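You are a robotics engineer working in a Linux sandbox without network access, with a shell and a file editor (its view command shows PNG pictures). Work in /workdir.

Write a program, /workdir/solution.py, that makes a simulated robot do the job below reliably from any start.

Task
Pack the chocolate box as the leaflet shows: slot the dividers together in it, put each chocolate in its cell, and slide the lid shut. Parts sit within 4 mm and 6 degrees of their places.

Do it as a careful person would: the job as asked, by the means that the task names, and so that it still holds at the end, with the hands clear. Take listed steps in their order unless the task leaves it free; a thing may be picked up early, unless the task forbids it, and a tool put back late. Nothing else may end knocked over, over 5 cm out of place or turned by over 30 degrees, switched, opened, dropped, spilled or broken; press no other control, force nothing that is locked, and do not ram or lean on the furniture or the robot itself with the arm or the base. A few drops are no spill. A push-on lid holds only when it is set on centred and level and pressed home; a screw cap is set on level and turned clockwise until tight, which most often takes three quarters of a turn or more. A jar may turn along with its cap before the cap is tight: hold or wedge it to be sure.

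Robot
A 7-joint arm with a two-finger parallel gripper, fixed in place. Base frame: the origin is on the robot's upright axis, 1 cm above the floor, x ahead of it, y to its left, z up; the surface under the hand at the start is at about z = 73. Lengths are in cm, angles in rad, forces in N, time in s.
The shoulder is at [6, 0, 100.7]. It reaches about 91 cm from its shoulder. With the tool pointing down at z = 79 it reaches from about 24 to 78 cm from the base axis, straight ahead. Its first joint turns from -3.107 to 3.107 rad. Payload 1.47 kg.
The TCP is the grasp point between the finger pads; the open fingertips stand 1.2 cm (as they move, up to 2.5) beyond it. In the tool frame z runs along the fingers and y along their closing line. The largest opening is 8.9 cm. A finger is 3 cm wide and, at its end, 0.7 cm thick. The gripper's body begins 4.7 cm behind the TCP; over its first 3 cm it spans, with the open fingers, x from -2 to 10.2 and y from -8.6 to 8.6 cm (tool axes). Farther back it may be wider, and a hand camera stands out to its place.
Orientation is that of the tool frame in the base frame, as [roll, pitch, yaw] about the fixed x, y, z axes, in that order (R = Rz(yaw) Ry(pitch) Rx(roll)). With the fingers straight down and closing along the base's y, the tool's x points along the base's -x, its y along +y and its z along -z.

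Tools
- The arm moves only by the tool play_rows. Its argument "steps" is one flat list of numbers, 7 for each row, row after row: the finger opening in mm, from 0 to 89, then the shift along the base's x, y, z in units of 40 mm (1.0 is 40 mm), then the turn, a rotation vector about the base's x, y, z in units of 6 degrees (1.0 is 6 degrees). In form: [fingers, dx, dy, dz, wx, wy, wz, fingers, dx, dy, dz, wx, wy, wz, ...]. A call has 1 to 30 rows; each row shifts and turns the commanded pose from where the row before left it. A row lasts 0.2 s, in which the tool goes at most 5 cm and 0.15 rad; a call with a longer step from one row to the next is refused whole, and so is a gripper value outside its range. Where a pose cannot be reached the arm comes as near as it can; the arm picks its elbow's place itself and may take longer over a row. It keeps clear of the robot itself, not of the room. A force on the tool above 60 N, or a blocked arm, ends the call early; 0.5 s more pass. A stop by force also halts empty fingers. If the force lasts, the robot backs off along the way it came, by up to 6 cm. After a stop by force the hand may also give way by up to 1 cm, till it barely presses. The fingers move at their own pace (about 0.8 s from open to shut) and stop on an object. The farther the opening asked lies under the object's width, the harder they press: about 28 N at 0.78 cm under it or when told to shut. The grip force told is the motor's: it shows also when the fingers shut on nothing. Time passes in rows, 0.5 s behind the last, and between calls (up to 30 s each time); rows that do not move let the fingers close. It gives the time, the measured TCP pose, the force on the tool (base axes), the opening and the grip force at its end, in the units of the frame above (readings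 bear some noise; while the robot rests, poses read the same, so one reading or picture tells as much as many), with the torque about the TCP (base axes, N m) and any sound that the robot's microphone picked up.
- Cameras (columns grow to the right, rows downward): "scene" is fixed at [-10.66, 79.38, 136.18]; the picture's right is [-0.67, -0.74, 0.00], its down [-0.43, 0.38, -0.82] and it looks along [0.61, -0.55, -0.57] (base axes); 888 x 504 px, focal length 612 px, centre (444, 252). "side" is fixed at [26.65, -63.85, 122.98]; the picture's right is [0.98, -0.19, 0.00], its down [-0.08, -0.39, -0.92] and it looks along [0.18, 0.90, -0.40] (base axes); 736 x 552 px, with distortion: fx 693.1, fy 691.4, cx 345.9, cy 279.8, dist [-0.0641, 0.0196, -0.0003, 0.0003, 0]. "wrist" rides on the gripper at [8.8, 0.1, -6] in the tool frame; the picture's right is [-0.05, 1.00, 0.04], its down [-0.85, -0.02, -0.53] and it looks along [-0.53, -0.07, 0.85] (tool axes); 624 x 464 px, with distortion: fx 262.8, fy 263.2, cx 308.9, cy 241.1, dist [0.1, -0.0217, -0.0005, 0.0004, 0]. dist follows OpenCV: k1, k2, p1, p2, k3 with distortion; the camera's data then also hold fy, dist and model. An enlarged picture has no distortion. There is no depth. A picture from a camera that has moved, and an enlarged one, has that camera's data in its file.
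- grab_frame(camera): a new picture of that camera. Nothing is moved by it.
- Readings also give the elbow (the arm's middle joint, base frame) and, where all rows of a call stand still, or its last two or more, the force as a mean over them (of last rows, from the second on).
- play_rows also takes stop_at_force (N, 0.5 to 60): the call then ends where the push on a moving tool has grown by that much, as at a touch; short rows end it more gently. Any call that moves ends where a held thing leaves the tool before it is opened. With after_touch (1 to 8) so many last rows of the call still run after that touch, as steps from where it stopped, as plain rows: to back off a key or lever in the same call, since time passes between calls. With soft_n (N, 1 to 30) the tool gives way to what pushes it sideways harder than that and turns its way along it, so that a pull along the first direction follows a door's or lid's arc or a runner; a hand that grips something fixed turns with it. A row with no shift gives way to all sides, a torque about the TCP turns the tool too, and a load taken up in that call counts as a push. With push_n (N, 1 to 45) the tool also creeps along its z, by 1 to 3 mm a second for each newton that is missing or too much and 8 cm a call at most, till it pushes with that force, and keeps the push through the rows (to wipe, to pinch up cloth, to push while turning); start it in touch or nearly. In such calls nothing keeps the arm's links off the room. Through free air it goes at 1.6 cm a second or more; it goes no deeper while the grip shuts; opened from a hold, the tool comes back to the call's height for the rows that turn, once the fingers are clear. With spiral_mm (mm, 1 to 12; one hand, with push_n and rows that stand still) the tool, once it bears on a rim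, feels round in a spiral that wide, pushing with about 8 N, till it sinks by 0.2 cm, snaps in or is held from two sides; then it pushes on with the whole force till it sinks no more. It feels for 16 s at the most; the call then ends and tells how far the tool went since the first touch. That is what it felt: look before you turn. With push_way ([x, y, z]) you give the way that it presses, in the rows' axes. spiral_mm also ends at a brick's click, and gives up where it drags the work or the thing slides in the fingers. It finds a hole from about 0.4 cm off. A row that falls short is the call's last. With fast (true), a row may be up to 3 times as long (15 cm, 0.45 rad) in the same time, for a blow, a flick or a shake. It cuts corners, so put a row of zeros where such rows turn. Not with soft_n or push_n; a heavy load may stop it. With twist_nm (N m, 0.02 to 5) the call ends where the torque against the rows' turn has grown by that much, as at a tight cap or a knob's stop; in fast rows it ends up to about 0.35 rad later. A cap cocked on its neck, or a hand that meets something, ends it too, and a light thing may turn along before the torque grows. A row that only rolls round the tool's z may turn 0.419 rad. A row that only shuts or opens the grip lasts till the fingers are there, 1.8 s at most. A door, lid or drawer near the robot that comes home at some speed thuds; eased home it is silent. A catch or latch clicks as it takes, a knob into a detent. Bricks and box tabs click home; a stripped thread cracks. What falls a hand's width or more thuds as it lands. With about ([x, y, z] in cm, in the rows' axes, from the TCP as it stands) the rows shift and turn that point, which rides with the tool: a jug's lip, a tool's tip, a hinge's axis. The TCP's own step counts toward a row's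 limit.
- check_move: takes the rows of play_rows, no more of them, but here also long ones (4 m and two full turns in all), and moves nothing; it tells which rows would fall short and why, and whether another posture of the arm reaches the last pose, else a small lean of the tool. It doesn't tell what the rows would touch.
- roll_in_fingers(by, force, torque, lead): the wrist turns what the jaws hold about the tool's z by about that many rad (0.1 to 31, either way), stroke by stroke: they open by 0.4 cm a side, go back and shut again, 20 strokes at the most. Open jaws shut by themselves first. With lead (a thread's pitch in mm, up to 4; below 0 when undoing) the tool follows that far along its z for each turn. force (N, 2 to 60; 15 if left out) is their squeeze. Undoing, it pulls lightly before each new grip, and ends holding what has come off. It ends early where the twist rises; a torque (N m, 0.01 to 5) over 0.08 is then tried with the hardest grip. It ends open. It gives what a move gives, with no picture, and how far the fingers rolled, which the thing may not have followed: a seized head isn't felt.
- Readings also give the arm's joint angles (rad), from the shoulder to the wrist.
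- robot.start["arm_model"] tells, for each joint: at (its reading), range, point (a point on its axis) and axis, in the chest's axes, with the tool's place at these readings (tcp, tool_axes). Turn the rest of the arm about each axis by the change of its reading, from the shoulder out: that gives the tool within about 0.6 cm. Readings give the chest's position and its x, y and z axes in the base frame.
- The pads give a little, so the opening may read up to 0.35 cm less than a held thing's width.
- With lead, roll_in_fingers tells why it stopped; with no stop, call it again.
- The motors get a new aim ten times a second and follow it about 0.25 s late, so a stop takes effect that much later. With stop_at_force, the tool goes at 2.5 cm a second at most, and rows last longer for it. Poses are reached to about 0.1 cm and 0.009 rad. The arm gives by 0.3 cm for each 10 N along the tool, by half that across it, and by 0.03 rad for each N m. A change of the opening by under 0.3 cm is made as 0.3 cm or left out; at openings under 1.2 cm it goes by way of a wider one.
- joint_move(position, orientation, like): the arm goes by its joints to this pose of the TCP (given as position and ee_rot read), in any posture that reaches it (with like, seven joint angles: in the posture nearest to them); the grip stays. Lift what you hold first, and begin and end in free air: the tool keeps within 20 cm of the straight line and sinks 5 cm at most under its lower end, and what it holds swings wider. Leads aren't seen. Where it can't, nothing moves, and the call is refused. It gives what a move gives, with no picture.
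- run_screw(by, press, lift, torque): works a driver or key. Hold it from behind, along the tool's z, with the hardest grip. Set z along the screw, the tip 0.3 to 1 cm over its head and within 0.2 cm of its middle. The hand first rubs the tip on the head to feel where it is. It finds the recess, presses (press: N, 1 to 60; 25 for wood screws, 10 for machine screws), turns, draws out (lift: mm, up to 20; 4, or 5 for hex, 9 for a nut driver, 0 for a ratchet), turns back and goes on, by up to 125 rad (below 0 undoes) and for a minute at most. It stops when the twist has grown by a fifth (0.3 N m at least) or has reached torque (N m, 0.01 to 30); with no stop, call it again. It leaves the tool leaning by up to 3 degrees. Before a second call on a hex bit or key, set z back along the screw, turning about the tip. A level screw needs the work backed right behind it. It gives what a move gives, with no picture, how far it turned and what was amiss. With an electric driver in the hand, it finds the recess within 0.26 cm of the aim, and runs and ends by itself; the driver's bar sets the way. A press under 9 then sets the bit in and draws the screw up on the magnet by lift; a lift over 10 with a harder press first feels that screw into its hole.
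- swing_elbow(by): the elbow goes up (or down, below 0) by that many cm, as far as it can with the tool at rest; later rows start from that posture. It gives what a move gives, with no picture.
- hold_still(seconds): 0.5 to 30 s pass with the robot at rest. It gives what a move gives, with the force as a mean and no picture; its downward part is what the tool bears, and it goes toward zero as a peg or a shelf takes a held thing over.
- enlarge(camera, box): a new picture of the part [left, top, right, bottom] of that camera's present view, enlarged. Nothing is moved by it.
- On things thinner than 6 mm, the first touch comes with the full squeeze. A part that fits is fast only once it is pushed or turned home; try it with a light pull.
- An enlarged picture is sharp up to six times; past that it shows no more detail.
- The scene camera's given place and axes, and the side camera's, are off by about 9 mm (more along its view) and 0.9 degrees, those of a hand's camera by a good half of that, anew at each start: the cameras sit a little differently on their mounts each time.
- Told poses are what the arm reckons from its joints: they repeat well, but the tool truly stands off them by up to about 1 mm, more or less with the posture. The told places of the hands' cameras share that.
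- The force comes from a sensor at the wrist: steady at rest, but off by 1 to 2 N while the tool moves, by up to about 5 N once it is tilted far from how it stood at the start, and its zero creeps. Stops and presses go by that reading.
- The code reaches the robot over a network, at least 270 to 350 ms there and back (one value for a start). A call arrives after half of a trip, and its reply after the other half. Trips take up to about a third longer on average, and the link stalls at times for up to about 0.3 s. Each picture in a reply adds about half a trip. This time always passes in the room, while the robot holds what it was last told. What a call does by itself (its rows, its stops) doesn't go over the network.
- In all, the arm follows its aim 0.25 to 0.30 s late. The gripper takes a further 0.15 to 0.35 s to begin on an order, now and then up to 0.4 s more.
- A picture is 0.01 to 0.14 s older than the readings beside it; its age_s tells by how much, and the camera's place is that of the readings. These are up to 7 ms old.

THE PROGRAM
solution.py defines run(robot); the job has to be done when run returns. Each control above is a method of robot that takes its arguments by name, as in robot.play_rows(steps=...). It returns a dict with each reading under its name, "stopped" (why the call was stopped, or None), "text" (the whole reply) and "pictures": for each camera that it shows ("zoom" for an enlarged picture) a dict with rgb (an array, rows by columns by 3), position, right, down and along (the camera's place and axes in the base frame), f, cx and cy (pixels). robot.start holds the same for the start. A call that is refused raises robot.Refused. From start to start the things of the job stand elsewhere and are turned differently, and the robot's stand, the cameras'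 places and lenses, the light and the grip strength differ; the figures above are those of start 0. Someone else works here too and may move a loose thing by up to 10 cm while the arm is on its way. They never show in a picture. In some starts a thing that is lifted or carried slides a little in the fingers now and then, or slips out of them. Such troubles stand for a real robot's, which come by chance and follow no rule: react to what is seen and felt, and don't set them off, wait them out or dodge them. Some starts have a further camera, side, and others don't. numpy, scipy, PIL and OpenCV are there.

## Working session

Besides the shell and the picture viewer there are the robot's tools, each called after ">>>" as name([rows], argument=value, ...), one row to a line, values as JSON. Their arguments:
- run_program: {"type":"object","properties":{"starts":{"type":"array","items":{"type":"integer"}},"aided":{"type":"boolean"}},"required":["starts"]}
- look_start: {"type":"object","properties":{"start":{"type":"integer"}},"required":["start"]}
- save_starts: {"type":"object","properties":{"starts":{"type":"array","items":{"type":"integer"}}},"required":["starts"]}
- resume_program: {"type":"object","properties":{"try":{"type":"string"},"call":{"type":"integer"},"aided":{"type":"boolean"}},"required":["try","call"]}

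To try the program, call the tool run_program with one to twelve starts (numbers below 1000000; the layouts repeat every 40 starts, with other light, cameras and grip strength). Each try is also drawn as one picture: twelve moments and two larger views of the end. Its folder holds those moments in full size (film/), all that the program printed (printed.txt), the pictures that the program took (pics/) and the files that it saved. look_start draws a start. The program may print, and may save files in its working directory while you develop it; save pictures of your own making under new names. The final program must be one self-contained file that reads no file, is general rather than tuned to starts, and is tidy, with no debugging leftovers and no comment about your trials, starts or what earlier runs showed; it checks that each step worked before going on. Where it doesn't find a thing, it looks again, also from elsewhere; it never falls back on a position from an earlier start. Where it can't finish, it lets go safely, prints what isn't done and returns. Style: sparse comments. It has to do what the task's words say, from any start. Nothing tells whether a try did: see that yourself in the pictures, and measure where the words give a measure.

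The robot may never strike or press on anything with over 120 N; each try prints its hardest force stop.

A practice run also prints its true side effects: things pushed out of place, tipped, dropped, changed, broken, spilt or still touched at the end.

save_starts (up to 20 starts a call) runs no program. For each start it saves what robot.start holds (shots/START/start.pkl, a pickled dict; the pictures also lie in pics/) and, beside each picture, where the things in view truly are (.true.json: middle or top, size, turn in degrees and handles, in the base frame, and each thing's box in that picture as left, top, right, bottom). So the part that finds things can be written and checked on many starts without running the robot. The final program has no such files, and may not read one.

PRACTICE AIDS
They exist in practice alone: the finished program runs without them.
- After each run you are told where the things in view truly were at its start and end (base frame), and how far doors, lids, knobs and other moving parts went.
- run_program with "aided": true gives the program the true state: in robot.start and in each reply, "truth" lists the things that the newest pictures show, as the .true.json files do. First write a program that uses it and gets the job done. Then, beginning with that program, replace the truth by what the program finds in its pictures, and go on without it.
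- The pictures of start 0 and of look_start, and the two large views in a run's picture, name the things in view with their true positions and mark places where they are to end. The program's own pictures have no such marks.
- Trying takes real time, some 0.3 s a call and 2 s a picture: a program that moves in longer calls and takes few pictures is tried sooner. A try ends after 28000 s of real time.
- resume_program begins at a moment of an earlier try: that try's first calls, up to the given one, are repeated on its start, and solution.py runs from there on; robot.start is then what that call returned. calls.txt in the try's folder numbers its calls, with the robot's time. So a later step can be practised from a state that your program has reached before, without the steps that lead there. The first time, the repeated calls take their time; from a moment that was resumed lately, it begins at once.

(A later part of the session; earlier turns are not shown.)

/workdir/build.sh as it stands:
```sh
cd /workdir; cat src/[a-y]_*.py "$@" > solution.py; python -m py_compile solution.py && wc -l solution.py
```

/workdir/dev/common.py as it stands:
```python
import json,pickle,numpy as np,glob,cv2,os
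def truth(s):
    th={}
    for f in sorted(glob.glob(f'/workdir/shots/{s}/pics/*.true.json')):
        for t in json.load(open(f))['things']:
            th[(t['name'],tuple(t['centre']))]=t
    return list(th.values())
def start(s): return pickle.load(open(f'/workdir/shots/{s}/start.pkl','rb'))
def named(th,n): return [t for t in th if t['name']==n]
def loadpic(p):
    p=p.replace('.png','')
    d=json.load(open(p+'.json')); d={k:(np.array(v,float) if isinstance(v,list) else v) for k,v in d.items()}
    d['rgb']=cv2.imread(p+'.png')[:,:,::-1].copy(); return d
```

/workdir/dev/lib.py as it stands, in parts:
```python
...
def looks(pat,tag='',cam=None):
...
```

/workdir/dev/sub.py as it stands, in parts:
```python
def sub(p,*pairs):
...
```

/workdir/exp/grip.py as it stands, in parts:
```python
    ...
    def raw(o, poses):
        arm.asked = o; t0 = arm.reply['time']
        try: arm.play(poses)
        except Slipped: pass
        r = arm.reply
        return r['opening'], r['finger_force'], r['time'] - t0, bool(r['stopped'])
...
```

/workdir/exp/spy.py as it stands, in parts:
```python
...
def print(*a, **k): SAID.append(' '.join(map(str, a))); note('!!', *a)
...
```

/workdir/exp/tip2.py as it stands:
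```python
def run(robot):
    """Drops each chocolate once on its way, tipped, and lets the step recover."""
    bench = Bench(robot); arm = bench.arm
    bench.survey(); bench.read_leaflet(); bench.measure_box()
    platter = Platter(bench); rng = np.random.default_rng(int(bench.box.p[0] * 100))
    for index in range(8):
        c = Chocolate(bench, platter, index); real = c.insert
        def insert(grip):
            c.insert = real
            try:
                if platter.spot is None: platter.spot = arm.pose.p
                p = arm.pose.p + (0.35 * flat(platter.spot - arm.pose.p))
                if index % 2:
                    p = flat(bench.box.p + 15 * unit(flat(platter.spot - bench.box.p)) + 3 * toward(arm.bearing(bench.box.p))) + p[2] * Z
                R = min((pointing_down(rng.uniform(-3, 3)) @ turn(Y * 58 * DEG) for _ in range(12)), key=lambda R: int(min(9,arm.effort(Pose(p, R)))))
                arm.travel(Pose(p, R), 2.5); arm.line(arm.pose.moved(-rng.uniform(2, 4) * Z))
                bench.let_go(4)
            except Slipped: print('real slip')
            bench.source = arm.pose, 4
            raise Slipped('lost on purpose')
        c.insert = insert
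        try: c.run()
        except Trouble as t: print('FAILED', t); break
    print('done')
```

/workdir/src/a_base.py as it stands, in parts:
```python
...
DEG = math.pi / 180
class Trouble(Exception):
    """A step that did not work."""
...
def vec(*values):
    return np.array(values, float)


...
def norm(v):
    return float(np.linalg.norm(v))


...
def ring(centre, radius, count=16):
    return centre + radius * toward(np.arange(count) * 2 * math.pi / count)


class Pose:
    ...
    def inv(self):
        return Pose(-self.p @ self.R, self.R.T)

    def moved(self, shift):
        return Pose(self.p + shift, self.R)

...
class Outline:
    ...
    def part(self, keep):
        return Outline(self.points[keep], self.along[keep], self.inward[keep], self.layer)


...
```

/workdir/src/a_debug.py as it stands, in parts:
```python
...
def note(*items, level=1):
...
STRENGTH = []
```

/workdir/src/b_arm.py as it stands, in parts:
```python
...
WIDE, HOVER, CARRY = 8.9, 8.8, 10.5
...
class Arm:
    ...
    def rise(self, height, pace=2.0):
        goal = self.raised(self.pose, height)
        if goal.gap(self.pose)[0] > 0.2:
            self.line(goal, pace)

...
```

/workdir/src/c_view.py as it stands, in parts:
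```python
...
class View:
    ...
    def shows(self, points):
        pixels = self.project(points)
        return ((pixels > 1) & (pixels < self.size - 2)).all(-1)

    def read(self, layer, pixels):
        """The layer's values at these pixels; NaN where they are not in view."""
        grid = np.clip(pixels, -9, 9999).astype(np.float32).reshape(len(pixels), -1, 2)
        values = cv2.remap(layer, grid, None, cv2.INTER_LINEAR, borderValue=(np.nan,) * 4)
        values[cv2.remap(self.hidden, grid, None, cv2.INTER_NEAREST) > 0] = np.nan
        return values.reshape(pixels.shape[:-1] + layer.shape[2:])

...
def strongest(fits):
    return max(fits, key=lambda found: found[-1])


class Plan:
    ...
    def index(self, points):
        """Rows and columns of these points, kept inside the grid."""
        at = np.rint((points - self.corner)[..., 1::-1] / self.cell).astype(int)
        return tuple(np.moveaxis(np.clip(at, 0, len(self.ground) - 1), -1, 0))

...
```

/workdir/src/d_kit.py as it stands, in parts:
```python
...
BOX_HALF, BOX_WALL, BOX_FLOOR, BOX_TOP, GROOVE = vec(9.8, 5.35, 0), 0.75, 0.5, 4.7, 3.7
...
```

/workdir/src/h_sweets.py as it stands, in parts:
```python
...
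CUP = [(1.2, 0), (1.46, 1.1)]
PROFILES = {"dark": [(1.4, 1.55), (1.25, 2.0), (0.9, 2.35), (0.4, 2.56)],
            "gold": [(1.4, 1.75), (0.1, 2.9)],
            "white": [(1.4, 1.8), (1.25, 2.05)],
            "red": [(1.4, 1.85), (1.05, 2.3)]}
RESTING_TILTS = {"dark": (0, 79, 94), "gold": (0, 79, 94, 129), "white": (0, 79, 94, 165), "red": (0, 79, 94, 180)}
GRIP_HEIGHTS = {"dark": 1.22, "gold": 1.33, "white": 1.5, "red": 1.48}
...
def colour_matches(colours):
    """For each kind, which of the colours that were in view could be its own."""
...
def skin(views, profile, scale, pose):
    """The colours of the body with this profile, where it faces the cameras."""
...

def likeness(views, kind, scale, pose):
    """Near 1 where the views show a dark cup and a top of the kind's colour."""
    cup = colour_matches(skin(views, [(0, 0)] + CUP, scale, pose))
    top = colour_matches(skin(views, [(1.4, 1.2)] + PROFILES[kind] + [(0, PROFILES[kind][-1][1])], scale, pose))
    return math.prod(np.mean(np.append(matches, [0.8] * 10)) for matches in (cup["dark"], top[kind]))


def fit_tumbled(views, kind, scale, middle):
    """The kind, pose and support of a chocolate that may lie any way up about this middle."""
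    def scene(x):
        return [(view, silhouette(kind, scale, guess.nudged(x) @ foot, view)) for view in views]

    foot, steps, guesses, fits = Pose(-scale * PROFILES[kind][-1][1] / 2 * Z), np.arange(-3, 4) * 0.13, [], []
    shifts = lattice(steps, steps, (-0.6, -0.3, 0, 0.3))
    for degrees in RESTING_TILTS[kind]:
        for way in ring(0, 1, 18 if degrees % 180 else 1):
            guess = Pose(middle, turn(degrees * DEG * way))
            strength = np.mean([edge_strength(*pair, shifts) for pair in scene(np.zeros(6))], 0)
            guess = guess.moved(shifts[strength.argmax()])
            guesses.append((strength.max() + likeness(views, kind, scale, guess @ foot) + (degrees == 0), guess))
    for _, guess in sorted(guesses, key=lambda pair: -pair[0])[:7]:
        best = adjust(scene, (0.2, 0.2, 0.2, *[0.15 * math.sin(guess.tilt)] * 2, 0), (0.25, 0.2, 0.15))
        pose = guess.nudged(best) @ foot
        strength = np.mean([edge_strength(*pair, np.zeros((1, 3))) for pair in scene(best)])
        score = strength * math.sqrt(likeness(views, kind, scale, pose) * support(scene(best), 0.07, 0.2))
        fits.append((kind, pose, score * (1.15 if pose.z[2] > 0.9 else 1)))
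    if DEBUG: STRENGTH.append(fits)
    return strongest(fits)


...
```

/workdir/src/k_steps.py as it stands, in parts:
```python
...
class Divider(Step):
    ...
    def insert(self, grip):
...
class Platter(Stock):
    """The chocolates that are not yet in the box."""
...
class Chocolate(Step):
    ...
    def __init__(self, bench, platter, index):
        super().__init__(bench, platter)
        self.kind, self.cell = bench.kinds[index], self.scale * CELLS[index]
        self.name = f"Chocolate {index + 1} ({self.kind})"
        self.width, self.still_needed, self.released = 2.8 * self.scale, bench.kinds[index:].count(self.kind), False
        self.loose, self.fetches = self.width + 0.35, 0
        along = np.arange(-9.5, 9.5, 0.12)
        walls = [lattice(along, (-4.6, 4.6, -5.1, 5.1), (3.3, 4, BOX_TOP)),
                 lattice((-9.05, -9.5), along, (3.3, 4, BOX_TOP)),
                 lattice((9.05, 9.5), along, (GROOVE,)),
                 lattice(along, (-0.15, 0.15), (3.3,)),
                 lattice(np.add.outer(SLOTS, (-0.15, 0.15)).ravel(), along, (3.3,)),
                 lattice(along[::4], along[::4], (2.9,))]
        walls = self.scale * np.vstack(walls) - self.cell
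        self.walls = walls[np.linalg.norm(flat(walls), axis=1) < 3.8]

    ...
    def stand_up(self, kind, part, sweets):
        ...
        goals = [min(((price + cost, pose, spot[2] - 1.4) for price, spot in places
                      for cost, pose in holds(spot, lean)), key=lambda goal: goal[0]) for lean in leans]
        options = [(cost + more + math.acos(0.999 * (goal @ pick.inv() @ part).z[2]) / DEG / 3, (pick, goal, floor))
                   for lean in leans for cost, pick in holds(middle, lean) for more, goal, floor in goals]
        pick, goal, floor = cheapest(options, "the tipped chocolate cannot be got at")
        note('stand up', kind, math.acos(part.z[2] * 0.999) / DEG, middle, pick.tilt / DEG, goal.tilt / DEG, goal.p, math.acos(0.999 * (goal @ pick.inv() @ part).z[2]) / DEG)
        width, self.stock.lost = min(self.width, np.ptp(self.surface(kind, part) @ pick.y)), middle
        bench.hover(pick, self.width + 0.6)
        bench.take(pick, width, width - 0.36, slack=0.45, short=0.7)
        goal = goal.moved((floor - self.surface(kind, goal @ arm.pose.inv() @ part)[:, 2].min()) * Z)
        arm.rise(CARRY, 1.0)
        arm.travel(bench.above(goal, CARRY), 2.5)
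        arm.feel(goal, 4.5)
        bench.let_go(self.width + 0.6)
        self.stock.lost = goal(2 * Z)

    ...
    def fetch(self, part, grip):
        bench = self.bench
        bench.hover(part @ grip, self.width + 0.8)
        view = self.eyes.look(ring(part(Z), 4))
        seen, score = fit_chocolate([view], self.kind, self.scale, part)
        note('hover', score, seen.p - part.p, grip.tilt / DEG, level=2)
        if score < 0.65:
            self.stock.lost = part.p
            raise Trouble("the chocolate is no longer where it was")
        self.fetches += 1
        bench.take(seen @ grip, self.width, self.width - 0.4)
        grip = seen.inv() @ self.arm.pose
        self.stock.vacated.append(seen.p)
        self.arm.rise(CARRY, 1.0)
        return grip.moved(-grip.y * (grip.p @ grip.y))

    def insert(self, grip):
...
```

View /workdir/viz/m.png

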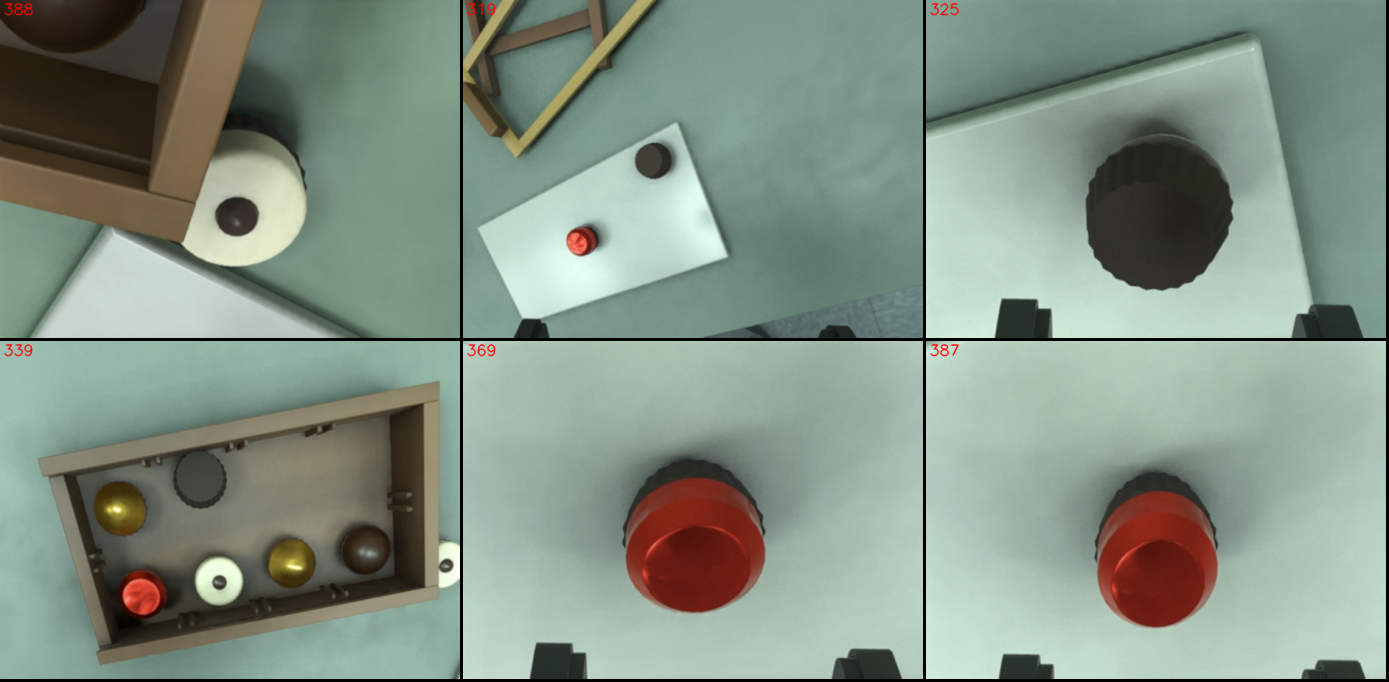

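```bash
cd /workdir; ls exp; cd dev; cat > t_x.py <<'E'
import glob,numpy as np,pickle
R=[]
for f in sorted(glob.glob('/workdir/runs/0[2345]*/notes.txt')):
    for l in open(f):
        w=l.split()
        if len(w)>4 and w[1]=='took' and 2.5<float(w[3])<2.9 and float(w[4])<16: R.append((float(w[3])-float(w[2]),float(w[4]),f.split('/')[3],int(w[0][1:])))
A=np.array([r[:2] for r in R]); print(len(A),np.percentile(A[:,1],[0,1,5,25,50,75,95,99,100]),np.percentile(A[:,0],[0,1,5,50,95,99,100]))
print([(round(r[0],2),)+r[1:] for r in R if r[1]>9.4 or r[1]<3.8 or r[0]>.27])
E
python t_x.py; grep -l broken /workdir/runs/*/*.txt 2>/dev/null | head -20
```

```text
bay.py
drop.py
drop2.py
drop3.py
drop4.py
e1.py
e2.py
e3.py
e4.py
e5.py
grip.py
lib0.py
lidonly.py
offc.py
pushtest.py
rest.py
rub.py
spy.py
state.py
tip.py
tip2.py
unw.py
709 [ 0.    0.    0.24  5.5   6.7   7.8   9.8  10.5  12.  ] [-0.14   -0.0276  0.05    0.14    0.46    0.6476  0.68  ]
[(0.21, 9.6, '022_start2', 179), (0.49, 0.1, '022_start2', 258), (0.11, 9.5, '022_start4', 132), (0.14, 9.6, '022_start4', 224), (0.15, 10.3, '025_start14', 176), (0.15, 9.7, '025_start14', 201), (0.15, 9.6, '025_start14', 273), (0.53, 2.2, '025_start19', 196), (0.53, 1.8, '025_start19', 210), (0.53, 1.8, '025_start19', 223), (0.13, 10.0, '025_start19', 336), (0.09, 9.7, '028_start24', 224), (0.05, 10.3, '028_start24', 335), (0.12, 9.6, '028_start25', 203), (0.12, 10.6, '028_start25', 263), (0.07, 10.4, '028_start25', 328), (0.42, 0.4, '028_start27', 168), (0.02, 9.9, '028_start27', 253), (0.08, 10.1, '028_start30', 248), (0.1, 11.7, '028_start33', 190), (0.15, 9.6, '028_start33', 230), (0.15, 9.5, '028_start33', 278), (0.15, 10.7, '028_start33', 299), (0.1, 12.0, '028_start33', 321), (0.15, 9.8, '032_start15', 288), (0.07, 10.5, '032_start25',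 220), (0.12, 9.9, '032_start25', 266), (0.12, 9.8, '032_start25', 287), (0.12, 9.5, '032_start25', 310), (0.14, 9.9, '032_start25', 328), (0.07, 11.4, '032_start25', 370), (0.42, 0.1, '032_start27', 227), (0.06, 9.5, '032_start27', 240), (0.14, 9.9, '032_start34', 213), (0.08, 9.9, '032_start39', 197), (0.11, 9.9, '032_start39', 284), (0.02, 10.1, '032_start39', 324), (0.66, 0.0, '035_start12', 73), (0.58, 0.0, '036_start12', 60), (0.65, 0.8, '036_start9', 317), (0.55, 0.1, '036_start9', 332), (0.65, 0.2, '036_start9', 349), (0.61, 0.2, '036_start9', 363), (0.61, 0.2, '036_start9', 378), (0.58, 0.1, '037_start12', 225), (0.62, 0.2, '037_start12', 244), (0.62, 0.5, '037_start12', 263), (0.62, 0.3, '037_start12', 282), (0.66, 0.2, '037_start22', 258), (0.66, 0.1, '037_start22', 342), (0.59, 0.1, '037_start22', 367), (0.62, 0.0, '037_start22', 394), (0.1, 10.1, '038_start40', 200), (0.1, 9.8, '038_start40', 270), (0.1, 10.4, '038_start40', 308), (0.14, 10.5, '038_start40', 329), (0.16, 10.1, '038_start47', 202), (0.12, 10.0, '038_start47', 235), (0.12, 10.3, '038_start47', 274), (0.12, 9.9, '038_start47', 298), (0.12, 9.7, '038_start47', 317), (0.54, 0.7, '038_start52', 197), (0.58, 0.1, '038_start52', 216), (0.58, 0.2, '038_start52', 236), (0.62, 0.1, '038_start52', 255), (0.62, 0.4, '038_start52', 274), (0.54, 0.0, '038_start52', 293), (0.62, 0.3, '038_start52', 312), (0.58, 0.1, '038_start52', 331), (0.58, 0.1, '038_start52', 350), (0.65, 0.6, '040_start22', 213), (0.68, 0.3, '040_start9', 165), (0.62, 0.0, '041_start10', 167), (0.61, 0.0, '041_start22', 169), (0.65, 0.1, '041_start22', 213), (0.15, 9.6, '042_start54', 181), (0.09, 9.5, '042_start54', 249), (0.15, 10.0, '042_start54', 271), (0.09, 11.6, '042_start54', 330), (0.03, 9.8, '042_start57', 189), (0.07, 10.2,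 '042_start57', 331), (0.59, 0.0, '042_start63', 157), (0.59, 0.7, '042_start63', 197), (0.42, 0.2, '042_start63', 390), (0.03, 9.6, '042_start63', 403), (0.2, 3.6, '047_start56', 272), (0.28, 11.0, '049_start157', 237), (0.28, 2.9, '049_start157', 252), (0.28, 6.5, '049_start157', 336), (0.32, 2.0, '051_start150', 33), (0.29, 3.4, '051_start150', 41), (0.46, 2.7, '051_start51', 38), (0.41, 0.2, '051_start51', 46), (0.3, 10.4, '051_start51', 62), (0.46, 0.2, '051_start51', 68), (0.39, 0.1, '051_start51', 84), (0.24, 2.5, '051_start8', 31), (0.22, 3.0, '051_start8', 40), (0.36, 0.1, '051_start8', 50), (0.22, 3.1, '051_start8', 56), (0.29, 2.5, '051_start8', 64), (0.24, 3.5, '051_start8', 73), (0.17, 9.5, '052_start51', 126), (0.15, 9.7, '052_start51', 234), (0.17, 9.5, '052_start51', 445), (0.39, 0.2, '052_start51', 719), (0.41, 0.4, '052_start51', 880), (0.41, 0.2, '052_start51', 924), (0.39, 0.3, '052_start51', 937), (0.22, 3.3, '055_start150', 367), (0.06, 9.5, '055_start51', 227), (0.3, 2.6, '055_start51', 336), (-0.14, 10.0, '056_start13', 236), (0.1, 9.8, '056_start51', 328), (0.3, 10.1, '056_start51', 372), (0.41, 0.2, '056_start51', 391), (0.39, 0.1, '056_start51', 417), (0.41, 0.0, '056_start51', 457), (0.39, 0.0, '056_start51', 484), (0.39, 0.0, '056_start51', 510), (0.41, 0.3, '056_start51', 535)]
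```

```bash
cd /workdir; cat exp/grip.py; for d in runs/01[2-9]* runs/02[0-1]*; do echo $d $(wc -l < $d/printed.txt) $(head -c 200 $d/printed.txt | tr '\n' '|'); done | cut -c1-200 | tail -22
```

```text
def run(robot):
    b = Bench(robot); arm = b.arm
    T = {}
    for n in robot.start['pictures']:
        for t in robot.grab_frame(camera=n)['truth']: T[t['name'], tuple(t['centre'])] = t
    S = [t for t in T.values() if 'praline' in t['name'] or 'truffle' in t['name']]
    box = [t for t in T.values() if t['name'] == 'chocolate box'][0]
    s = (box['size'][0] - .07) / 19.6; arm.table = box['foot_top_z'][0]; w = 2.8 * s
    def raw(o, poses):
        arm.asked = o; t0 = arm.reply['time']
        try: arm.play(poses)
        except Slipped: pass
        r = arm.reply
        return r['opening'], r['finger_force'], r['time'] - t0, bool(r['stopped'])
    plans = [('plain', u, 1.27) for u in (.28, .35, .42, .5)] * 2
    rng = np.random.default_rng(int(w * 1000))
    for t, (mode, under, h) in zip(S, [plans[i] for i in rng.permutation(8)]):
        p = vec(*t['centre'][:2], t['foot_top_z'][0] + (h - .1 * ('dark' in t['name'])) * s + 2.49)
        obst = np.vstack([ring(vec(*u['centre'][:2], u['foot_top_z'][0] + z), 1.45) for u in S if u is not t for z in (1, 1.9)])
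        poses = [Pose(p, pointing_down(a * DEG)) for a in range(0, 360, 3)]
        poses = sorted([q for q in poses if finger_room(q, w + .8, obst) > .15 and abs(arm.posture(q)[2]) < 1.6], key=lambda q: abs(arm.posture(q)[2]))
        poses = [q for q in poses if q.gap(poses[0])[1] < .3]
        b.hover(poses[0], w + .8); arm.line(poses[0], .7); out = []
        for k in range(24):
            if mode == 'two': raw(w - under + .36, [arm.pose])
            r = raw(w - under, [arm.pose] if mode != 'move' else [arm.pose.moved(.002 * Z * (i + 1)) for i in range(5)])
            r2 = raw(w - under, [arm.pose.moved(.5 * Z), arm.pose.moved(.5 * Z), arm.pose])
            out.append((r, r2))
            q = poses[rng.integers(len(poses))]
            raw(w + .8, [arm.pose] + arm.steps(arm.pose, q.moved(.5 * Z), 2) + [q])
            if max(r[1], r2[1]) > 15 or r[3] or r2[3] or abs(r[0] - r2[0]) > .1 or r[1] < 2: break
        a = np.array([o[0] for o in out[:-1]] or [out[0][0]])
        note(t['name'][:4], mode, under, h, 'n', len(out), 'open', a[:, 0].min() - w, a[:, 0].max() - w, 'F', a[:, 1].min(), a[:, 1].max(), 'last', r[0] - w, r[1:], r2[0] - w, r2[1], level=2)
    arm.rise(CARRY)
runs/017_start39 0
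runs/017_start45 0
runs/017_start62 0
runs/017_start79 0
runs/018_start0 17 #19 calibration 0.96 19.46 [47.52 33.33 72.93] 92.03 [0.40 0.35 0.17]|#23 moving box [-0.000 -0.010 -0.001] 29.99 0.70|Short divider 2: the part slipped out of the fingers.|#94 at [
runs/018_start1 22 #20 calibration 0.99 18.84 [50.51 44.23 73.54] 20.03 [-0.08 0.003 -0.52]|#24 moving box [0.02 -0.010 0.000] -70.04 0.70|#140 Chocolate 1 (red) 0.39 False [-0.16 0.24 0.000]|Chocolat
runs/018_start22 16 #19 calibration 0.96 19.36 [43.88 43.62 74.05] -50.94 [0.11 -0.20 -0.48]|Chocolate 1 (red): the chocolate is no longer where it was.|#115 at [52.40 11.85 82.89] 226.70 None|#118 Ch
runs/018_start3 19 #20 calibration 0.96 18.41 [36.33 54.97 73.05] -125.03 [0.24 0.07 -0.22]|#195 Chocolate 5 (gold) 1.00 True [0.30 0.09 0.001]|#228 Chocolate 7 (red) 0.39 False [-0.22 -0.22 -0.000]|C
runs/019_start1 16 #20 calibration 0.98 18.84 [50.51 44.23 73.51] 20.04 [-0.08 -0.009 -0.49]|#24 moving box [0.014 -0.04 -0.006] -70.06 0.70|#281 Chocolate 8 (white) 1.00 True [0.29 -0.011 0.000]|The 
runs/019_start22 25 #19 calibration 0.96 19.35 [43.88 43.61 74.03] -50.96 [0.11 -0.22 -0.47]|#288 lid grip 0.000 0 4.97|#296 lid in hand 1.00 [0.09 -0.015 -0.06] [-0.000 0.011 -0.004]|#298 lid in hand
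runs/019_start3 25 #20 calibration 0.96 18.41 [36.33 54.97 73.07] -125.04 [0.24 0.08 -0.23]|#267 lid grip 10.00 0 3.21|#276 lid in hand 0.99 [-0.06 -0.016 -0.08] [0.001 0.005 0.002]|#278 lid in hand 0
runs/019_start8 18 #19 calibration 0.98 18.84 [24.88 54.25 74.42] 20.52 [0.21 -0.24 0.49]|#23 moving box [-0.02 -0.002 -0.004] -40.02 0.70|Chocolate 2 (white): the chocolate is no longer where it was.
runs/020_start1 35 #20 calibration 0.98 18.81 [50.52 44.22 73.55] 20.07 [-0.05 -0.018 -0.50]|#24 moving box [-0.008 -0.03 -0.04] -70.03 0.70|#43 lid grip 4.80 0.000 -3 0.32|The lid: the lid does not s
runs/020_start2 29 #20 calibration 0.97 19.01 [44.35 42.02 73.13] 24.30 [0.31 -1.02 -1.40]|#24 moving box [-0.05 -0.03 0.007] -59.96 0.70|#40 lid grip 1.16 20.00 -15 4.59|#60 fed 0.15 1.71 [-0.20 -1.1
runs/020_start20 32 #19 calibration 0.98 19.16 [42.21 43.74 74.55] -69.10 [0.20 -0.25 -0.16]|#27 dragged [0.60 -0.10 1.20] None|#30 lid at 0.07 13.72|#34 lid grip 4.89 30.00 0 4.90|The lid: the lid do
runs/020_start30 35 #19 calibration 0.98 19.40 [38.00 39.56 73.41] 7.29 [0.04 -0.07 -0.54]|#23 moving box [0.002 0.03 -0.013] -30.02 0.70|#38 lid grip 4.95 15.00 0 0.25|The lid: the lid does not sit r
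runs/021_start1 1 4 troubles; FAILED it did not work after several attempts|
runs/021_start2 1 1 troubles; FAILED it did not work after several attempts|
runs/021_start20 1 0 troubles; LID OK|
runs/021_start30 1 0 troubles; LID OK|
runs/021_start35 1 2 troubles; LID OK|
runs/021_start6 1 0 troubles; FAILED the arm does not reach its goal|
```

```bash
cd /workdir; python - <<'E'
s=open('exp/grip.py').read()
a=s.index("        for k in range(24):"); b=s.index("    arm.rise(CARRY)")
s=s[:a]+'''        for under in (.42, .48, .54, .6, .66, .72, .78):
            r = raw(w - under, [arm.pose]); r2 = raw(w - under, [arm.pose.moved(.5 * Z), arm.pose.moved(.5 * Z), arm.pose])
            out.append('%.2f/%.1f' % (w - r2[0], r2[1]))
            raw(w + .8, [arm.pose])
            if r[3] or r2[3]: break
        note(t['name'][:4], *out)
'''+s[b:]+"    print('done')\n"
s=s.replace("zip(S, [","zip(S[:4], [")
open('exp/grip2.py','w').write(s)
E
bash build.sh exp/grip2.py exp/spy.py
```

```text
2443 solution.py
```

>>> run_program(starts=[51,33,54,25,13], aided=true)

```text
start 51: the program ran to its end; ended at 183 s after 101 calls; force stops 0; side effects: cb brown0 broken; cb gold0 broken; cb cream0 broken; cb red0 broken; picture: runs/057_start51/film.png
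truly, at the start (base frame, cm): chocolate box middle [51.6, 42.6, 75.8], turned 84.0 degrees; long divider middle [31.5, 61.6, 75.5], turned 17.0 degrees; short divider middle [35.7, 59.5, 75.5], turned -166.0 degrees; short divider middle [34.1, 56.7, 75.5], turned -160.0 degrees; short divider middle [34.3, 54.5, 75.5], turned -154.0 degrees; dark chocolate truffle middle [62.7, 4.0, 75.4], turned -128.0 degrees; gold foil praline middle [68.9, 8.6, 75.5], turned 134.0 degrees; white chocolate praline middle [57.4, 15.5, 75.1], turned -69.0 degrees; red foil praline middle [54.0, 17.9, 75.2], turned 32.0 degrees; white chocolate praline middle [58.7, 9.7, 75.1], turned 34.0 degrees; red foil praline middle [60.0, 19.2, 75.2], turned -155.0 degrees; dark chocolate truffle middle [56.8, 23.7, 75.4], turned -129.0 degrees; gold foil praline middle [63.5, 14.1, 75.5], turned -86.0 degrees; sliding lid middle [77.1, 19.2, 75.8], turned 137.0 degrees
truly, at the end (base frame, cm): chocolate box middle [51.6, 42.6, 75.8], turned 84.0 degrees; long divider middle [31.5, 61.6, 75.5], turned 17.0 degrees; short divider middle [35.7, 59.5, 75.5], turned -166.0 degrees; short divider middle [34.1, 56.7, 75.5], turned -160.0 degrees; short divider middle [34.3, 54.5, 75.5], turned -154.0 degrees; dark chocolate truffle middle [62.7, 3.9, 75.4], turned -132.0 degrees; gold foil praline middle [68.9, 8.5, 75.5], turned 134.0 degrees; white chocolate praline middle [57.4, 15.4, 75.1], turned -65.0 degrees; red foil praline middle [54.0, 17.8, 75.2], turned 32.0 degrees; white chocolate praline middle [58.7, 9.7, 75.1], turned 34.0 degrees; red foil praline middle [60.0, 19.2, 75.2], turned -155.0 degrees; dark chocolate truffle middle [56.8, 23.7, 75.4], turned -129.0 degrees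; gold foil praline middle [63.5, 14.1, 75.5], turned -86.0 degrees; sliding lid middle [77.1, 19.2, 75.8], turned 137.0 degrees; chocolate platter middle [60.5, 14.5, 73.8], turned -58.0 degrees; lid rest middle [77.7, 20.8, 74.2], turned -75.0 degrees
0 troubles; done

start 33: the program ran to its end; ended at 177 s after 99 calls; force stops 0; side effects: none; picture: runs/057_start33/film.png
truly, at the start (base frame, cm): chocolate box middle [28.2, 53.8, 76.3], turned 9.0 degrees; long divider middle [3.3, 73.0, 76.0], turned 61.0 degrees; short divider middle [7.9, 66.7, 76.0], turned -122.0 degrees; short divider middle [10.6, 66.6, 76.0], turned -121.0 degrees; short divider middle [13.8, 64.7, 76.0], turned -121.0 degrees; dark chocolate truffle middle [42.9, 26.9, 75.9], turned 103.0 degrees; gold foil praline middle [49.8, 20.3, 76.0], turned -8.0 degrees; white chocolate praline middle [44.8, 22.3, 75.6], turned 87.0 degrees; red foil praline middle [53.8, 17.1, 75.7], turned 92.0 degrees; white chocolate praline middle [48.6, 28.7, 75.6], turned -26.0 degrees; red foil praline middle [58.2, 19.0, 75.7], turned 133.0 degrees; dark chocolate truffle middle [44.2, 33.1, 75.9], turned 74.0 degrees; gold foil praline middle [56.1, 24.4, 76.0], turned -102.0 degrees; sliding lid middle [55.1, 43.7, 76.2], turned -49.0 degrees; chocolate platter middle [50.7, 24.1, 74.3], turned -42.0 degrees
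truly, at the end (base frame, cm): chocolate box middle [28.2, 53.8, 76.3], turned 9.0 degrees; long divider middle [3.3, 73.0, 76.0], turned 61.0 degrees; short divider middle [7.9, 66.7, 76.0], turned -122.0 degrees; short divider middle [10.6, 66.6, 76.0], turned -121.0 degrees; short divider middle [13.8, 64.7, 76.0], turned -121.0 degrees; dark chocolate truffle middle [44.9, 23.8, 75.9], turned 105.0 degrees; gold foil praline middle [51.2, 17.1, 76.0], turned -8.0 degrees; white chocolate praline middle [46.8, 19.2, 75.6], turned 87.0 degrees; red foil praline middle [54.8, 19.5, 75.7], turned 92.0 degrees; white chocolate praline middle [50.6, 25.6, 75.6], turned -26.0 degrees; red foil praline middle [60.1, 15.8, 75.7], turned 133.0 degrees; dark chocolate truffle middle [46.3, 30.0, 75.9], turned 73.0 degrees; gold foil praline middle [58.1, 21.2, 76.0], turned -103.0 degrees; sliding lid middle [55.1, 43.7, 76.2], turned -49.0 degrees; chocolate platter middle [52.7, 21.0, 74.3], turned -43.0 degrees; lid rest middle [59.3, 42.3, 74.6], turned -20.0 degrees
0 troubles; done

start 54: the program ran to its end; ended at 147 s after 82 calls; force stops 0; side effects: none; picture: runs/057_start54/film.png
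truly, at the start (base frame, cm): chocolate box middle [28.4, 43.4, 75.8], turned -91.0 degrees; long divider middle [12.2, 65.9, 75.5], turned 34.0 degrees; short divider middle [15.1, 61.6, 75.5], turned -145.0 degrees; short divider middle [17.1, 58.8, 75.5], turned -145.0 degrees; short divider middle [19.1, 55.9, 75.5], turned -145.0 degrees; dark chocolate truffle middle [51.1, 38.8, 75.4], turned -58.0 degrees; gold foil praline middle [64.3, 37.7, 75.6], turned 64.0 degrees; white chocolate praline middle [64.2, 42.1, 75.2], turned -60.0 degrees; red foil praline middle [69.7, 38.0, 75.3], turned -139.0 degrees; white chocolate praline middle [56.8, 45.1, 75.2], turned 116.0 degrees; red foil praline middle [67.1, 45.6, 75.3], turned -68.0 degrees; dark chocolate truffle middle [52.4, 46.2, 75.4], turned 169.0 degrees; gold foil praline middle [56.1, 37.9, 75.6], turned -144.0 degrees; sliding lid middle [42.6, 25.9, 75.8], turned 19.0 degrees; lid rest middle [45.1, 26.6, 74.3], turned -8.0 degrees; chocolate platter middle [60.5, 40.9, 73.9], turned -2.0 degrees
truly, at the end (base frame, cm): chocolate box middle [28.4, 43.4, 75.8], turned -91.0 degrees; long divider middle [12.2, 65.9, 75.5], turned 34.0 degrees; short divider middle [15.1, 61.6, 75.5], turned -145.0 degrees; short divider middle [17.1, 58.8, 75.5], turned -145.0 degrees; short divider middle [19.1, 55.9, 75.5], turned -145.0 degrees; dark chocolate truffle middle [51.1, 38.8, 75.4], turned -60.0 degrees; gold foil praline middle [64.3, 37.8, 75.6], turned 65.0 degrees; white chocolate praline middle [64.1, 42.1, 75.2], turned -61.0 degrees; red foil praline middle [69.7, 38.1, 75.3], turned -139.0 degrees; white chocolate praline middle [56.8, 45.1, 75.2], turned 116.0 degrees; red foil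 praline middle [67.2, 45.6, 75.3], turned -68.0 degrees; dark chocolate truffle middle [52.5, 46.3, 75.4], turned 169.0 degrees; gold foil praline middle [56.1, 37.9, 75.6], turned -144.0 degrees; sliding lid middle [42.6, 25.9, 75.8], turned 19.0 degrees; chocolate platter middle [60.5, 40.9, 73.9], turned -2.0 degrees; lid rest middle [45.1, 26.6, 74.3], turned -8.0 degrees
0 troubles; Traceback (most recent call last):
  File "solution.py", line 2440, in run
    try: real_run(Spy(robot))
         ~~~~~~~~^^^^^^^^^^^^
  File "solution.py", line 2400, in run
    b.hover(poses[0], w + .8); arm.line(poses[0], .7); out = []
    ~~~~~~~^^^^^^^^^^^^^^^^^^
  File "solution.py", line 1329, in hover
    arm.travel(self.above(pose, HOVER))
    ~~~~~~~~~~^^^^^^^^^^^^^^^^^^^^^^^^^
  File "solution.py", line 361, in travel
    self.unwind(goal)
    ~~~~~~~~~~~^^^^^^
  File "solution.py", line 377, in unwind
    raise Unreached("the arm was held up")
<run_path>.Unreached: the arm was held up

start 25: the program ran to its end; ended at 173 s after 100 calls; force stops 0; side effects: none; picture: runs/057_start25/film.png
truly, at the start (base frame, cm): chocolate box middle [37.9, 40.7, 75.9], turned 58.0 degrees; long divider middle [26.4, 66.6, 75.0], turned 11.0 degrees; short divider middle [30.4, 58.5, 75.6], turned -152.0 degrees; short divider middle [30.3, 54.8, 75.6], turned -162.0 degrees; short divider middle [31.7, 53.0, 75.6], turned -157.0 degrees; dark chocolate truffle middle [60.3, 7.3, 75.5], turned -178.0 degrees; gold foil praline middle [50.7, 24.8, 75.6], turned -71.0 degrees; white chocolate praline middle [62.8, 14.3, 75.3], turned 129.0 degrees; red foil praline middle [57.6, 21.0, 75.4], turned -172.0 degrees; white chocolate praline middle [48.5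, 20.4, 75.3], turned -26.0 degrees; red foil praline middle [52.5, 15.9, 75.4], turned 51.0 degrees; dark chocolate truffle middle [53.2, 11.7, 75.5], turned 33.0 degrees; gold foil praline middle [57.6, 15.9, 75.6], turned -49.0 degrees; sliding lid middle [67.7, 36.4, 75.7], turned -63.0 degrees; chocolate platter middle [56.0, 16.4, 74.0], turned -51.0 degrees
truly, at the end (base frame, cm): chocolate box middle [37.9, 40.7, 75.9], turned 58.0 degrees; long divider middle [26.4, 66.6, 75.0], turned 11.0 degrees; short divider middle [30.4, 58.5, 75.6], turned -152.0 degrees; short divider middle [30.3, 54.8, 75.6], turned -162.0 degrees; short divider middle [31.7, 53.0, 75.6], turned -157.0 degrees; dark chocolate truffle middle [60.3, 7.4, 75.5], turned -177.0 degrees; gold foil praline middle [50.7, 24.8, 75.6], turned -72.0 degrees; white chocolate praline middle [62.8, 14.4, 75.3], turned 128.0 degrees; red foil praline middle [57.6, 21.1, 75.4], turned -171.0 degrees; white chocolate praline middle [48.6, 20.4, 75.3], turned -26.0 degrees; red foil praline middle [52.6, 15.9, 75.4], turned 51.0 degrees; dark chocolate truffle middle [53.3, 11.7, 75.5], turned 33.0 degrees; gold foil praline middle [57.7, 15.9, 75.6], turned -49.0 degrees; sliding lid middle [67.7, 36.4, 75.7], turned -63.0 degrees; chocolate platter middle [56.1, 16.4, 74.0], turned -51.0 degrees; lid rest middle [71.5, 38.9, 74.2], turned -64.0 degrees
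0 troubles; done

start 13: the program ran to its end; ended at 168 s after 103 calls; force stops 0; side effects: none; picture: runs/057_start13/film.png
truly, at the start (base frame, cm): chocolate box middle [39.0, 36.2, 76.8], turned -149.0 degrees; long divider middle [10.4, 65.2, 76.4], turned 79.0 degrees; short divider middle [16.9, 60.0, 76.4], turned -102.0 degrees; short divider middle [19.5, 62.1, 76.4], turned -95.0 degrees; short divider middle [24.2, 60.0, 76.4], turned -94.0 degrees; dark chocolate truffle middle [68.8, 19.4, 76.3], turned -6.0 degrees; gold foil praline middle [62.0, 20.3, 76.5], turned 13.0 degrees; white chocolate praline middle [50.7, 20.8, 76.1], turned -145.0 degrees; red foil praline middle [56.4, 29.5, 76.2], turned 153.0 degrees; white chocolate praline middle [65.9, 26.6, 76.1], turned -103.0 degrees; red foil praline middle [58.1, 22.8, 76.2], turned -152.0 degrees; dark chocolate truffle middle [49.8, 28.1, 76.3], turned -54.0 degrees; gold foil praline middle [62.1, 29.1, 76.5], turned -99.0 degrees; sliding lid middle [44.8, 11.3, 76.6], turned 149.0 degrees; lid rest middle [43.4, 11.6, 75.1], turned -42.0 degrees; chocolate platter middle [60.0, 25.0, 74.8], turned -5.0 degrees
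truly, at the end (base frame, cm): chocolate box middle [39.0, 36.2, 76.8], turned -149.0 degrees; long divider middle [10.4, 65.2, 76.4], turned 79.0 degrees; short divider middle [16.9, 60.0, 76.4], turned -102.0 degrees; short divider middle [19.5, 62.1, 76.4], turned -95.0 degrees; short divider middle [24.2, 60.0, 76.4], turned -94.0 degrees; dark chocolate truffle middle [68.7, 19.5, 76.3], turned -7.0 degrees; gold foil praline middle [61.9, 20.3, 76.5], turned 14.0 degrees; white chocolate praline middle [50.6, 20.8, 76.1], turned -146.0 degrees; red foil praline middle [56.3, 29.5, 76.2], turned 152.0 degrees; white chocolate praline middle [65.9, 26.6, 76.1], turned -103.0 degrees; red foil praline middle [58.1, 22.8, 76.2], turned -152.0 degrees; dark chocolate truffle middle [49.8, 28.1, 76.3], turned -54.0 degrees; gold foil praline middle [62.1, 29.1, 76.5], turned -99.0 degrees; sliding lid middle [44.8, 11.3, 76.6], turned 149.0 degrees; chocolate platter middle [60.0, 25.0, 74.8], turned -5.0 degrees; lid rest middle [43.4, 11.6, 75.1], turned -42.0 degrees
0 troubles; done
```

```bash
cd /workdir && for d in runs/057*; do echo $d; cut -c1-140 $d/notes.txt; done
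```

```text
runs/057_start13
#27 dark 0.13/6.9 0.17/8.2 0.17/8.3 0.20/8.7 0.24/9.6 0.28/10.0 0.32/10.4
#52 gold 0.17/5.3 0.17/7.6 0.17/8.0 0.20/9.5 0.24/10.8 0.24/11.3 0.32/11.9
#77 whit 0.13/5.7 0.13/7.4 0.17/8.8 0.20/9.7 0.24/10.2 0.24/10.9 0.32/11.8
#102 red  0.13/7.4 0.13/7.1 0.17/10.2 0.17/11.0 0.17/11.3 0.20/11.6 0.24/12.5
#103 !! done
runs/057_start25
#27 dark 0.08/9.0 0.13/12.2 0.13/12.7 0.15/15.7 0.15/16.0 0.15/18.6 0.15/21.1
#51 gold 0.08/11.4 0.13/11.8 0.13/13.5 0.15/15.7 0.15/15.5 0.15/16.8 0.15/21.1
#75 whit 0.13/10.9 0.13/11.7 0.13/15.3 0.13/15.4 0.13/15.9 0.15/17.3 0.15/21.5
#99 red  0.08/10.2 0.08/13.8 0.08/14.5 0.13/15.8 0.13/15.8 0.13/17.0 0.13/21.6
#100 !! done
runs/057_start33
#26 dark 0.15/11.3 0.20/12.7 0.20/13.9 0.20/16.7 0.20/16.5 0.20/16.0 0.23/17.4
#50 gold 0.15/11.1 0.15/12.3 0.20/14.2 0.20/14.8 0.20/16.2 0.20/17.2 0.23/25.0
#74 whit 0.08/12.1 0.10/15.2 0.10/15.9 0.10/18.6 0.15/16.7 0.20/16.5 0.23/20.9
#98 red  0.23/0.8 0.35/0.8 0.42/0.8 0.50/0.7 0.48/0.8 0.55/0.3 0.63/0.6
#99 !! done
runs/057_start51
#27 dark 0.16/6.4 0.20/10.3 0.25/8.2 0.29/8.5 0.34/12.0 0.38/11.1 0.49/11.0
#51 gold 0.14/9.2 0.16/12.2 0.16/12.5 0.29/10.7 0.34/12.1 0.38/14.1 0.40/11.5
#76 whit 0.20/7.9 0.25/9.7 0.29/10.0 0.29/9.8 0.38/11.0 0.40/11.3 0.49/9.9
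#100 red  0.16/7.9 0.29/6.6 0.29/6.9 0.34/6.5 0.38/9.9 0.40/11.6 0.45/11.7
#101 !! done
runs/057_start54
#27 dark 0.15/9.1 0.15/11.7 0.18/12.3 0.27/12.3 0.27/12.2 0.33/13.6 0.33/16.4
#51 gold 0.15/10.0 0.15/12.0 0.18/12.2 0.21/14.2 0.27/13.0 0.33/13.8 0.33/16.1
#75 whit 0.09/9.7 0.09/11.9 0.18/13.5 0.18/16.3 0.18/15.7 0.27/15.5 0.30/16.0
#77 !! unwind [0.61 1.28 -0.34 0.42 0.32 1.46 -0.05]
#80 joints [1.04 -0.016 -0.50 2.09 -0.010 1.06 0.02]
#80 joints [1.04 -0.016 -0.50 2.09 -0.010 1.06 0.02]
#81 !! Traceback (most recent call last):
  File "solution.py", line 2440, in run
    try: real_run(Spy(robot))
         ~~~~~~~~^^^^^^^^^^^^
  File "solution.py", line 2400, in run
    b.hover(poses[0], w + .8); arm.line(poses[0], .7); out = []
    ~~~~~~~^^^^^^^^^^^^^^^^^^
  File "solution.py", line 1329, in hover
    arm.travel(self.above(pose, HOVER))
    ~~~~~~~~~~^^^^^^^^^^^^^^^^^^^^^^^^^
  File "solution.py", line 361, in travel
    self.unwind(goal)
    ~~~~~~~~~~~^^^^^^
  File "solution.py", line 377, in unwind
    raise Unreached("the arm was held up")
<run_path>.Unreached: the arm was held up
```

```bash
cd /workdir/dev; cat > t_tip3.py <<'E'
from lib import *
import lib; lib.DEBUG=1
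from multiprocessing import Pool
RESTING_TILTS['dark']=(0,79,98,140,170)
def f(run):
    Ls=[l for l in looks(run,'look_twice+Platter.find') if l.call<640]; out=[]; seen=set()
    for i in range(3,len(Ls)):
        if all(any('tipped' in t for t in l.tags) for l in Ls[i-1:i+1]):
            G=Ls[i-3:i+1]; V=[l.view for l in G]; s=G[0].scale
            for t in {tuple(t['centre']):t for l in G for t in l.truth if 'truffle' in t['name']}.values():
                c=vec(*t['centre'])
                if (abs(G[0].box.inv()(c))<BOX_HALF)[:2].all() or tuple(c) in seen: continue
                n=sum(v.shows(ring(c,1.5)).all() for v in V)
                if n<3: continue
                seen.add(tuple(c)); STRENGTH.clear(); fit_tumbled(V,'dark',s,c+vec(.1,-.1,.2)); F=STRENGTH[-1]
                up=strongest([f for f in F if f[1].z[2]>.9]); k,p,sc=strongest([f for f in F if f[1].z[2]<.9])
                def red(p):
                    a=[np.nanmedian(np.log((x[:,0]+5)/(x[:,1]+5))) for x in (skin(V,[(0,0)]+CUP,s,p),skin(V,[(1.4,1.2)]+PROFILES['dark'],s,p))]
                    return a[1]-a[0]
                out.append('%s %d true %d: up %.2f (%.2f) | %d %.2f (%.2f)'%(run,G[-1].call,t['tilt'],up[2]/1.15,red(up[1]),math.acos(p.z[2]*.999)/DEG,sc,red(p)))
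    return out
with Pool(2) as P: print('\n'.join(sorted(sum(P.map(f,['056_start13','056_start51','055_start51','055_start150','055_start8']),[]),key=lambda s:(s[:3],int(s.split()[3][:-1])))))
E
OMP_NUM_THREADS=1 OPENBLAS_NUM_THREADS=1 python t_tip3.py
```

```text
055_start51 71 true 0: up 0.82 (0.19) | 170 0.84 (-0.15)
055_start51 71 true 0: up 0.81 (nan) | 170 0.80 (-0.17)
055_start51 244 true 0: up 0.79 (nan) | 170 0.70 (-0.17)
055_start150 65 true 0: up 0.71 (nan) | 86 0.56 (0.01)
055_start150 65 true 0: up 0.65 (nan) | 81 0.55 (0.02)
055_start150 213 true 0: up 0.76 (nan) | 94 0.55 (0.03)
055_start150 258 true 0: up 0.64 (nan) | 170 0.55 (-0.15)
055_start8 66 true 0: up 0.72 (0.15) | 91 0.68 (0.04)
055_start8 107 true 0: up 0.67 (0.19) | 95 0.67 (0.06)
055_start8 215 true 0: up 0.77 (nan) | 81 0.49 (-0.02)
055_start150 362 true 16: up 0.60 (nan) | 169 0.59 (-0.19)
055_start51 223 true 79: up 0.61 (nan) | 80 0.72 (0.08)
055_start51 330 true 79: up 0.65 (nan) | 170 0.70 (-0.13)
055_start150 192 true 79: up 0.57 (nan) | 81 0.75 (0.07)
055_start150 342 true 79: up 0.58 (nan) | 82 0.76 (0.09)
055_start8 193 true 98: up 0.51 (nan) | 169 0.54 (-0.10)
055_start8 296 true 144: up 0.61 (nan) | 141 0.82 (-0.06)
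056_start13 66 true 0: up 0.89 (0.16) | 170 0.87 (-0.15)
056_start13 66 true 0: up 0.87 (0.15) | 171 0.87 (-0.15)
056_start13 190 true 0: up 0.85 (0.18) | 171 0.84 (-0.19)
056_start13 325 true 0: up 0.89 (0.17) | 171 0.87 (-0.16)
056_start51 69 true 0: up 0.65 (0.17) | 169 0.65 (-0.13)
056_start51 69 true 0: up 0.80 (0.18) | 170 0.79 (-0.15)
056_start51 199 true 0: up 0.67 (0.26) | 137 0.57 (-0.18)
056_start51 283 true 0: up 0.76 (0.25) | 101 0.63 (0.03)
056_start51 304 true 113: up 0.47 (0.10) | 108 0.66 (0.03)
056_start51 323 true 169: up 0.79 (0.05) | 169 0.88 (-0.05)
numpy/lib/_nanfunctions_impl.py:1214: RuntimeWarning: Mean of empty slice
  return np.nanmean(a, axis, out=out, keepdims=keepdims)
numpy/lib/_nanfunctions_impl.py:1214: RuntimeWarning: Mean of empty slice
  return np.nanmean(a, axis, out=out, keepdims=keepdims)
```

```bash
cd /workdir && python - <<'E'
import sys; sys.path.insert(0,'dev')
from sub import sub
sub('src/h_sweets.py','"dark": (0, 79, 94)','"dark": (0, 79, 98, 130)',
'''RESTING_TILTS = {"dark": (0, 79, 98, 130), "gold": (0, 79, 94, 129), "white"''','''RESTING_TILTS = {"dark": (0, 79, 98, 130), "gold": (0, 79, 94, 129),
                 "white"''',
('def likeness(views','def fit_tumbled'),'''def likeness(views, kind, scale, pose):
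    """Near 1 where the views show a dark cup and a top of the kind's colour; a truffle is redder than its cup."""
    cup = skin(views, [(0, 0)] + CUP, scale, pose)
    top = skin(views, [(1.4, 1.2)] + PROFILES[kind] + [(0, PROFILES[kind][-1][1])], scale, pose)
    shares = [np.append(colour_matches(part)[sort], [0.8] * 10).mean() for part, sort in ((cup, "dark"), (top, kind))]
    if kind == "dark" and np.isfinite(cup).any() and np.isfinite(top).any():
        low, high = (np.nanmedian((part[:, 0] + 5) / (part[:, 1] + 5)) for part in (cup, top))
        shares.append(np.clip(high / low, 0.85, 1.1) ** 3)
    return math.prod(shares)


''')
sub('src/k_steps.py','self.width - 0.4)','self.width - 0.46)','width - 0.36','width - 0.42',
'''        if score < 0.65:
            self.stock.lost = part.p
            raise Trouble("the chocolate is no longer where it was")
''','''        if score < 0.65:
            seen, refound, self.doubted = part, norm(part.p - self.doubted) < 0.4, part.p
            if not refound:
                self.stock.lost = part.p
                raise Trouble("the chocolate is not seen where it was")
''','self.loose, self.fetches = self.width + 0.35, 0','self.loose, self.fetches, self.doubted = self.width + 0.35, 0, 0 * Z')
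E
cat dev/sub.py; grep -n -A3 'return math.prod(shares)' src/h_sweets.py; cd dev; sed -i "/^RESTING/d" t_tip3.py;  OMP_NUM_THREADS=1 OPENBLAS_NUM_THREADS=1 python t_tip3.py 2>/dev/null
```

```text
def sub(p,*pairs):
    p='/workdir/'+p; s=open(p).read()
    for a,b in zip(pairs[::2],pairs[1::2]):
        if isinstance(a,tuple):
            i=s.index(a[0]); j=s.index(a[1],i+1) if a[1] else len(s); s=s[:i]+b+s[j:]
        else:
            assert s.count(a)==1,(s.count(a),a); s=s.replace(a,b)
    open(p,'w').write(s)
113:    return math.prod(shares)
114-
115-
116-def fit_tumbled(views, kind, scale, middle):
055_start51 71 true 0: up 0.95 (0.19) | 89 0.74 (0.07)
055_start51 71 true 0: up 0.81 (nan) | 99 0.63 (0.06)
055_start51 244 true 0: up 0.79 (nan) | 100 0.64 (0.06)
055_start150 65 true 0: up 0.71 (nan) | 86 0.57 (0.01)
055_start150 65 true 0: up 0.65 (nan) | 90 0.57 (0.06)
055_start150 213 true 0: up 0.76 (nan) | 101 0.60 (0.08)
055_start150 258 true 0: up 0.64 (nan) | 102 0.50 (0.07)
055_start8 66 true 0: up 0.83 (0.15) | 91 0.72 (0.04)
055_start8 107 true 0: up 0.78 (0.19) | 95 0.74 (0.06)
055_start8 215 true 0: up 0.77 (nan) | 97 0.58 (0.05)
055_start150 362 true 16: up 0.60 (nan) | 99 0.54 (0.03)
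055_start51 223 true 79: up 0.61 (nan) | 80 0.76 (0.08)
055_start51 330 true 79: up 0.65 (nan) | 85 0.70 (0.03)
055_start150 192 true 79: up 0.57 (nan) | 81 0.80 (0.07)
055_start150 342 true 79: up 0.58 (nan) | 82 0.81 (0.09)
055_start8 193 true 98: up 0.51 (nan) | 98 0.61 (0.06)
055_start8 296 true 144: up 0.61 (nan) | 140 0.77 (-0.05)
056_start13 66 true 0: up 1.02 (0.16) | 78 0.68 (0.05)
056_start13 66 true 0: up 1.01 (0.15) | 93 0.68 (0.06)
056_start13 190 true 0: up 0.98 (0.18) | 68 0.65 (0.11)
056_start13 325 true 0: up 1.03 (0.17) | 70 0.77 (0.10)
056_start51 69 true 0: up 0.74 (0.17) | 76 0.60 (0.08)
056_start51 69 true 0: up 0.93 (0.18) | 90 0.53 (0.00)
056_start51 199 true 0: up 0.77 (0.26) | 94 0.61 (0.07)
056_start51 283 true 0: up 0.88 (0.25) | 101 0.66 (0.03)
056_start51 304 true 113: up 0.54 (0.10) | 123 0.65 (0.01)
056_start51 323 true 169: up 0.85 (0.05) | 134 0.67 (-0.01)
```

```bash
cd /workdir && sed -i 's/(1.15 if pose.z\[2\] > 0.9/(1.07 if pose.z[2] > 0.9/' src/h_sweets.py && bash build.sh exp/spy.py
```

```text
2417 solution.py
```

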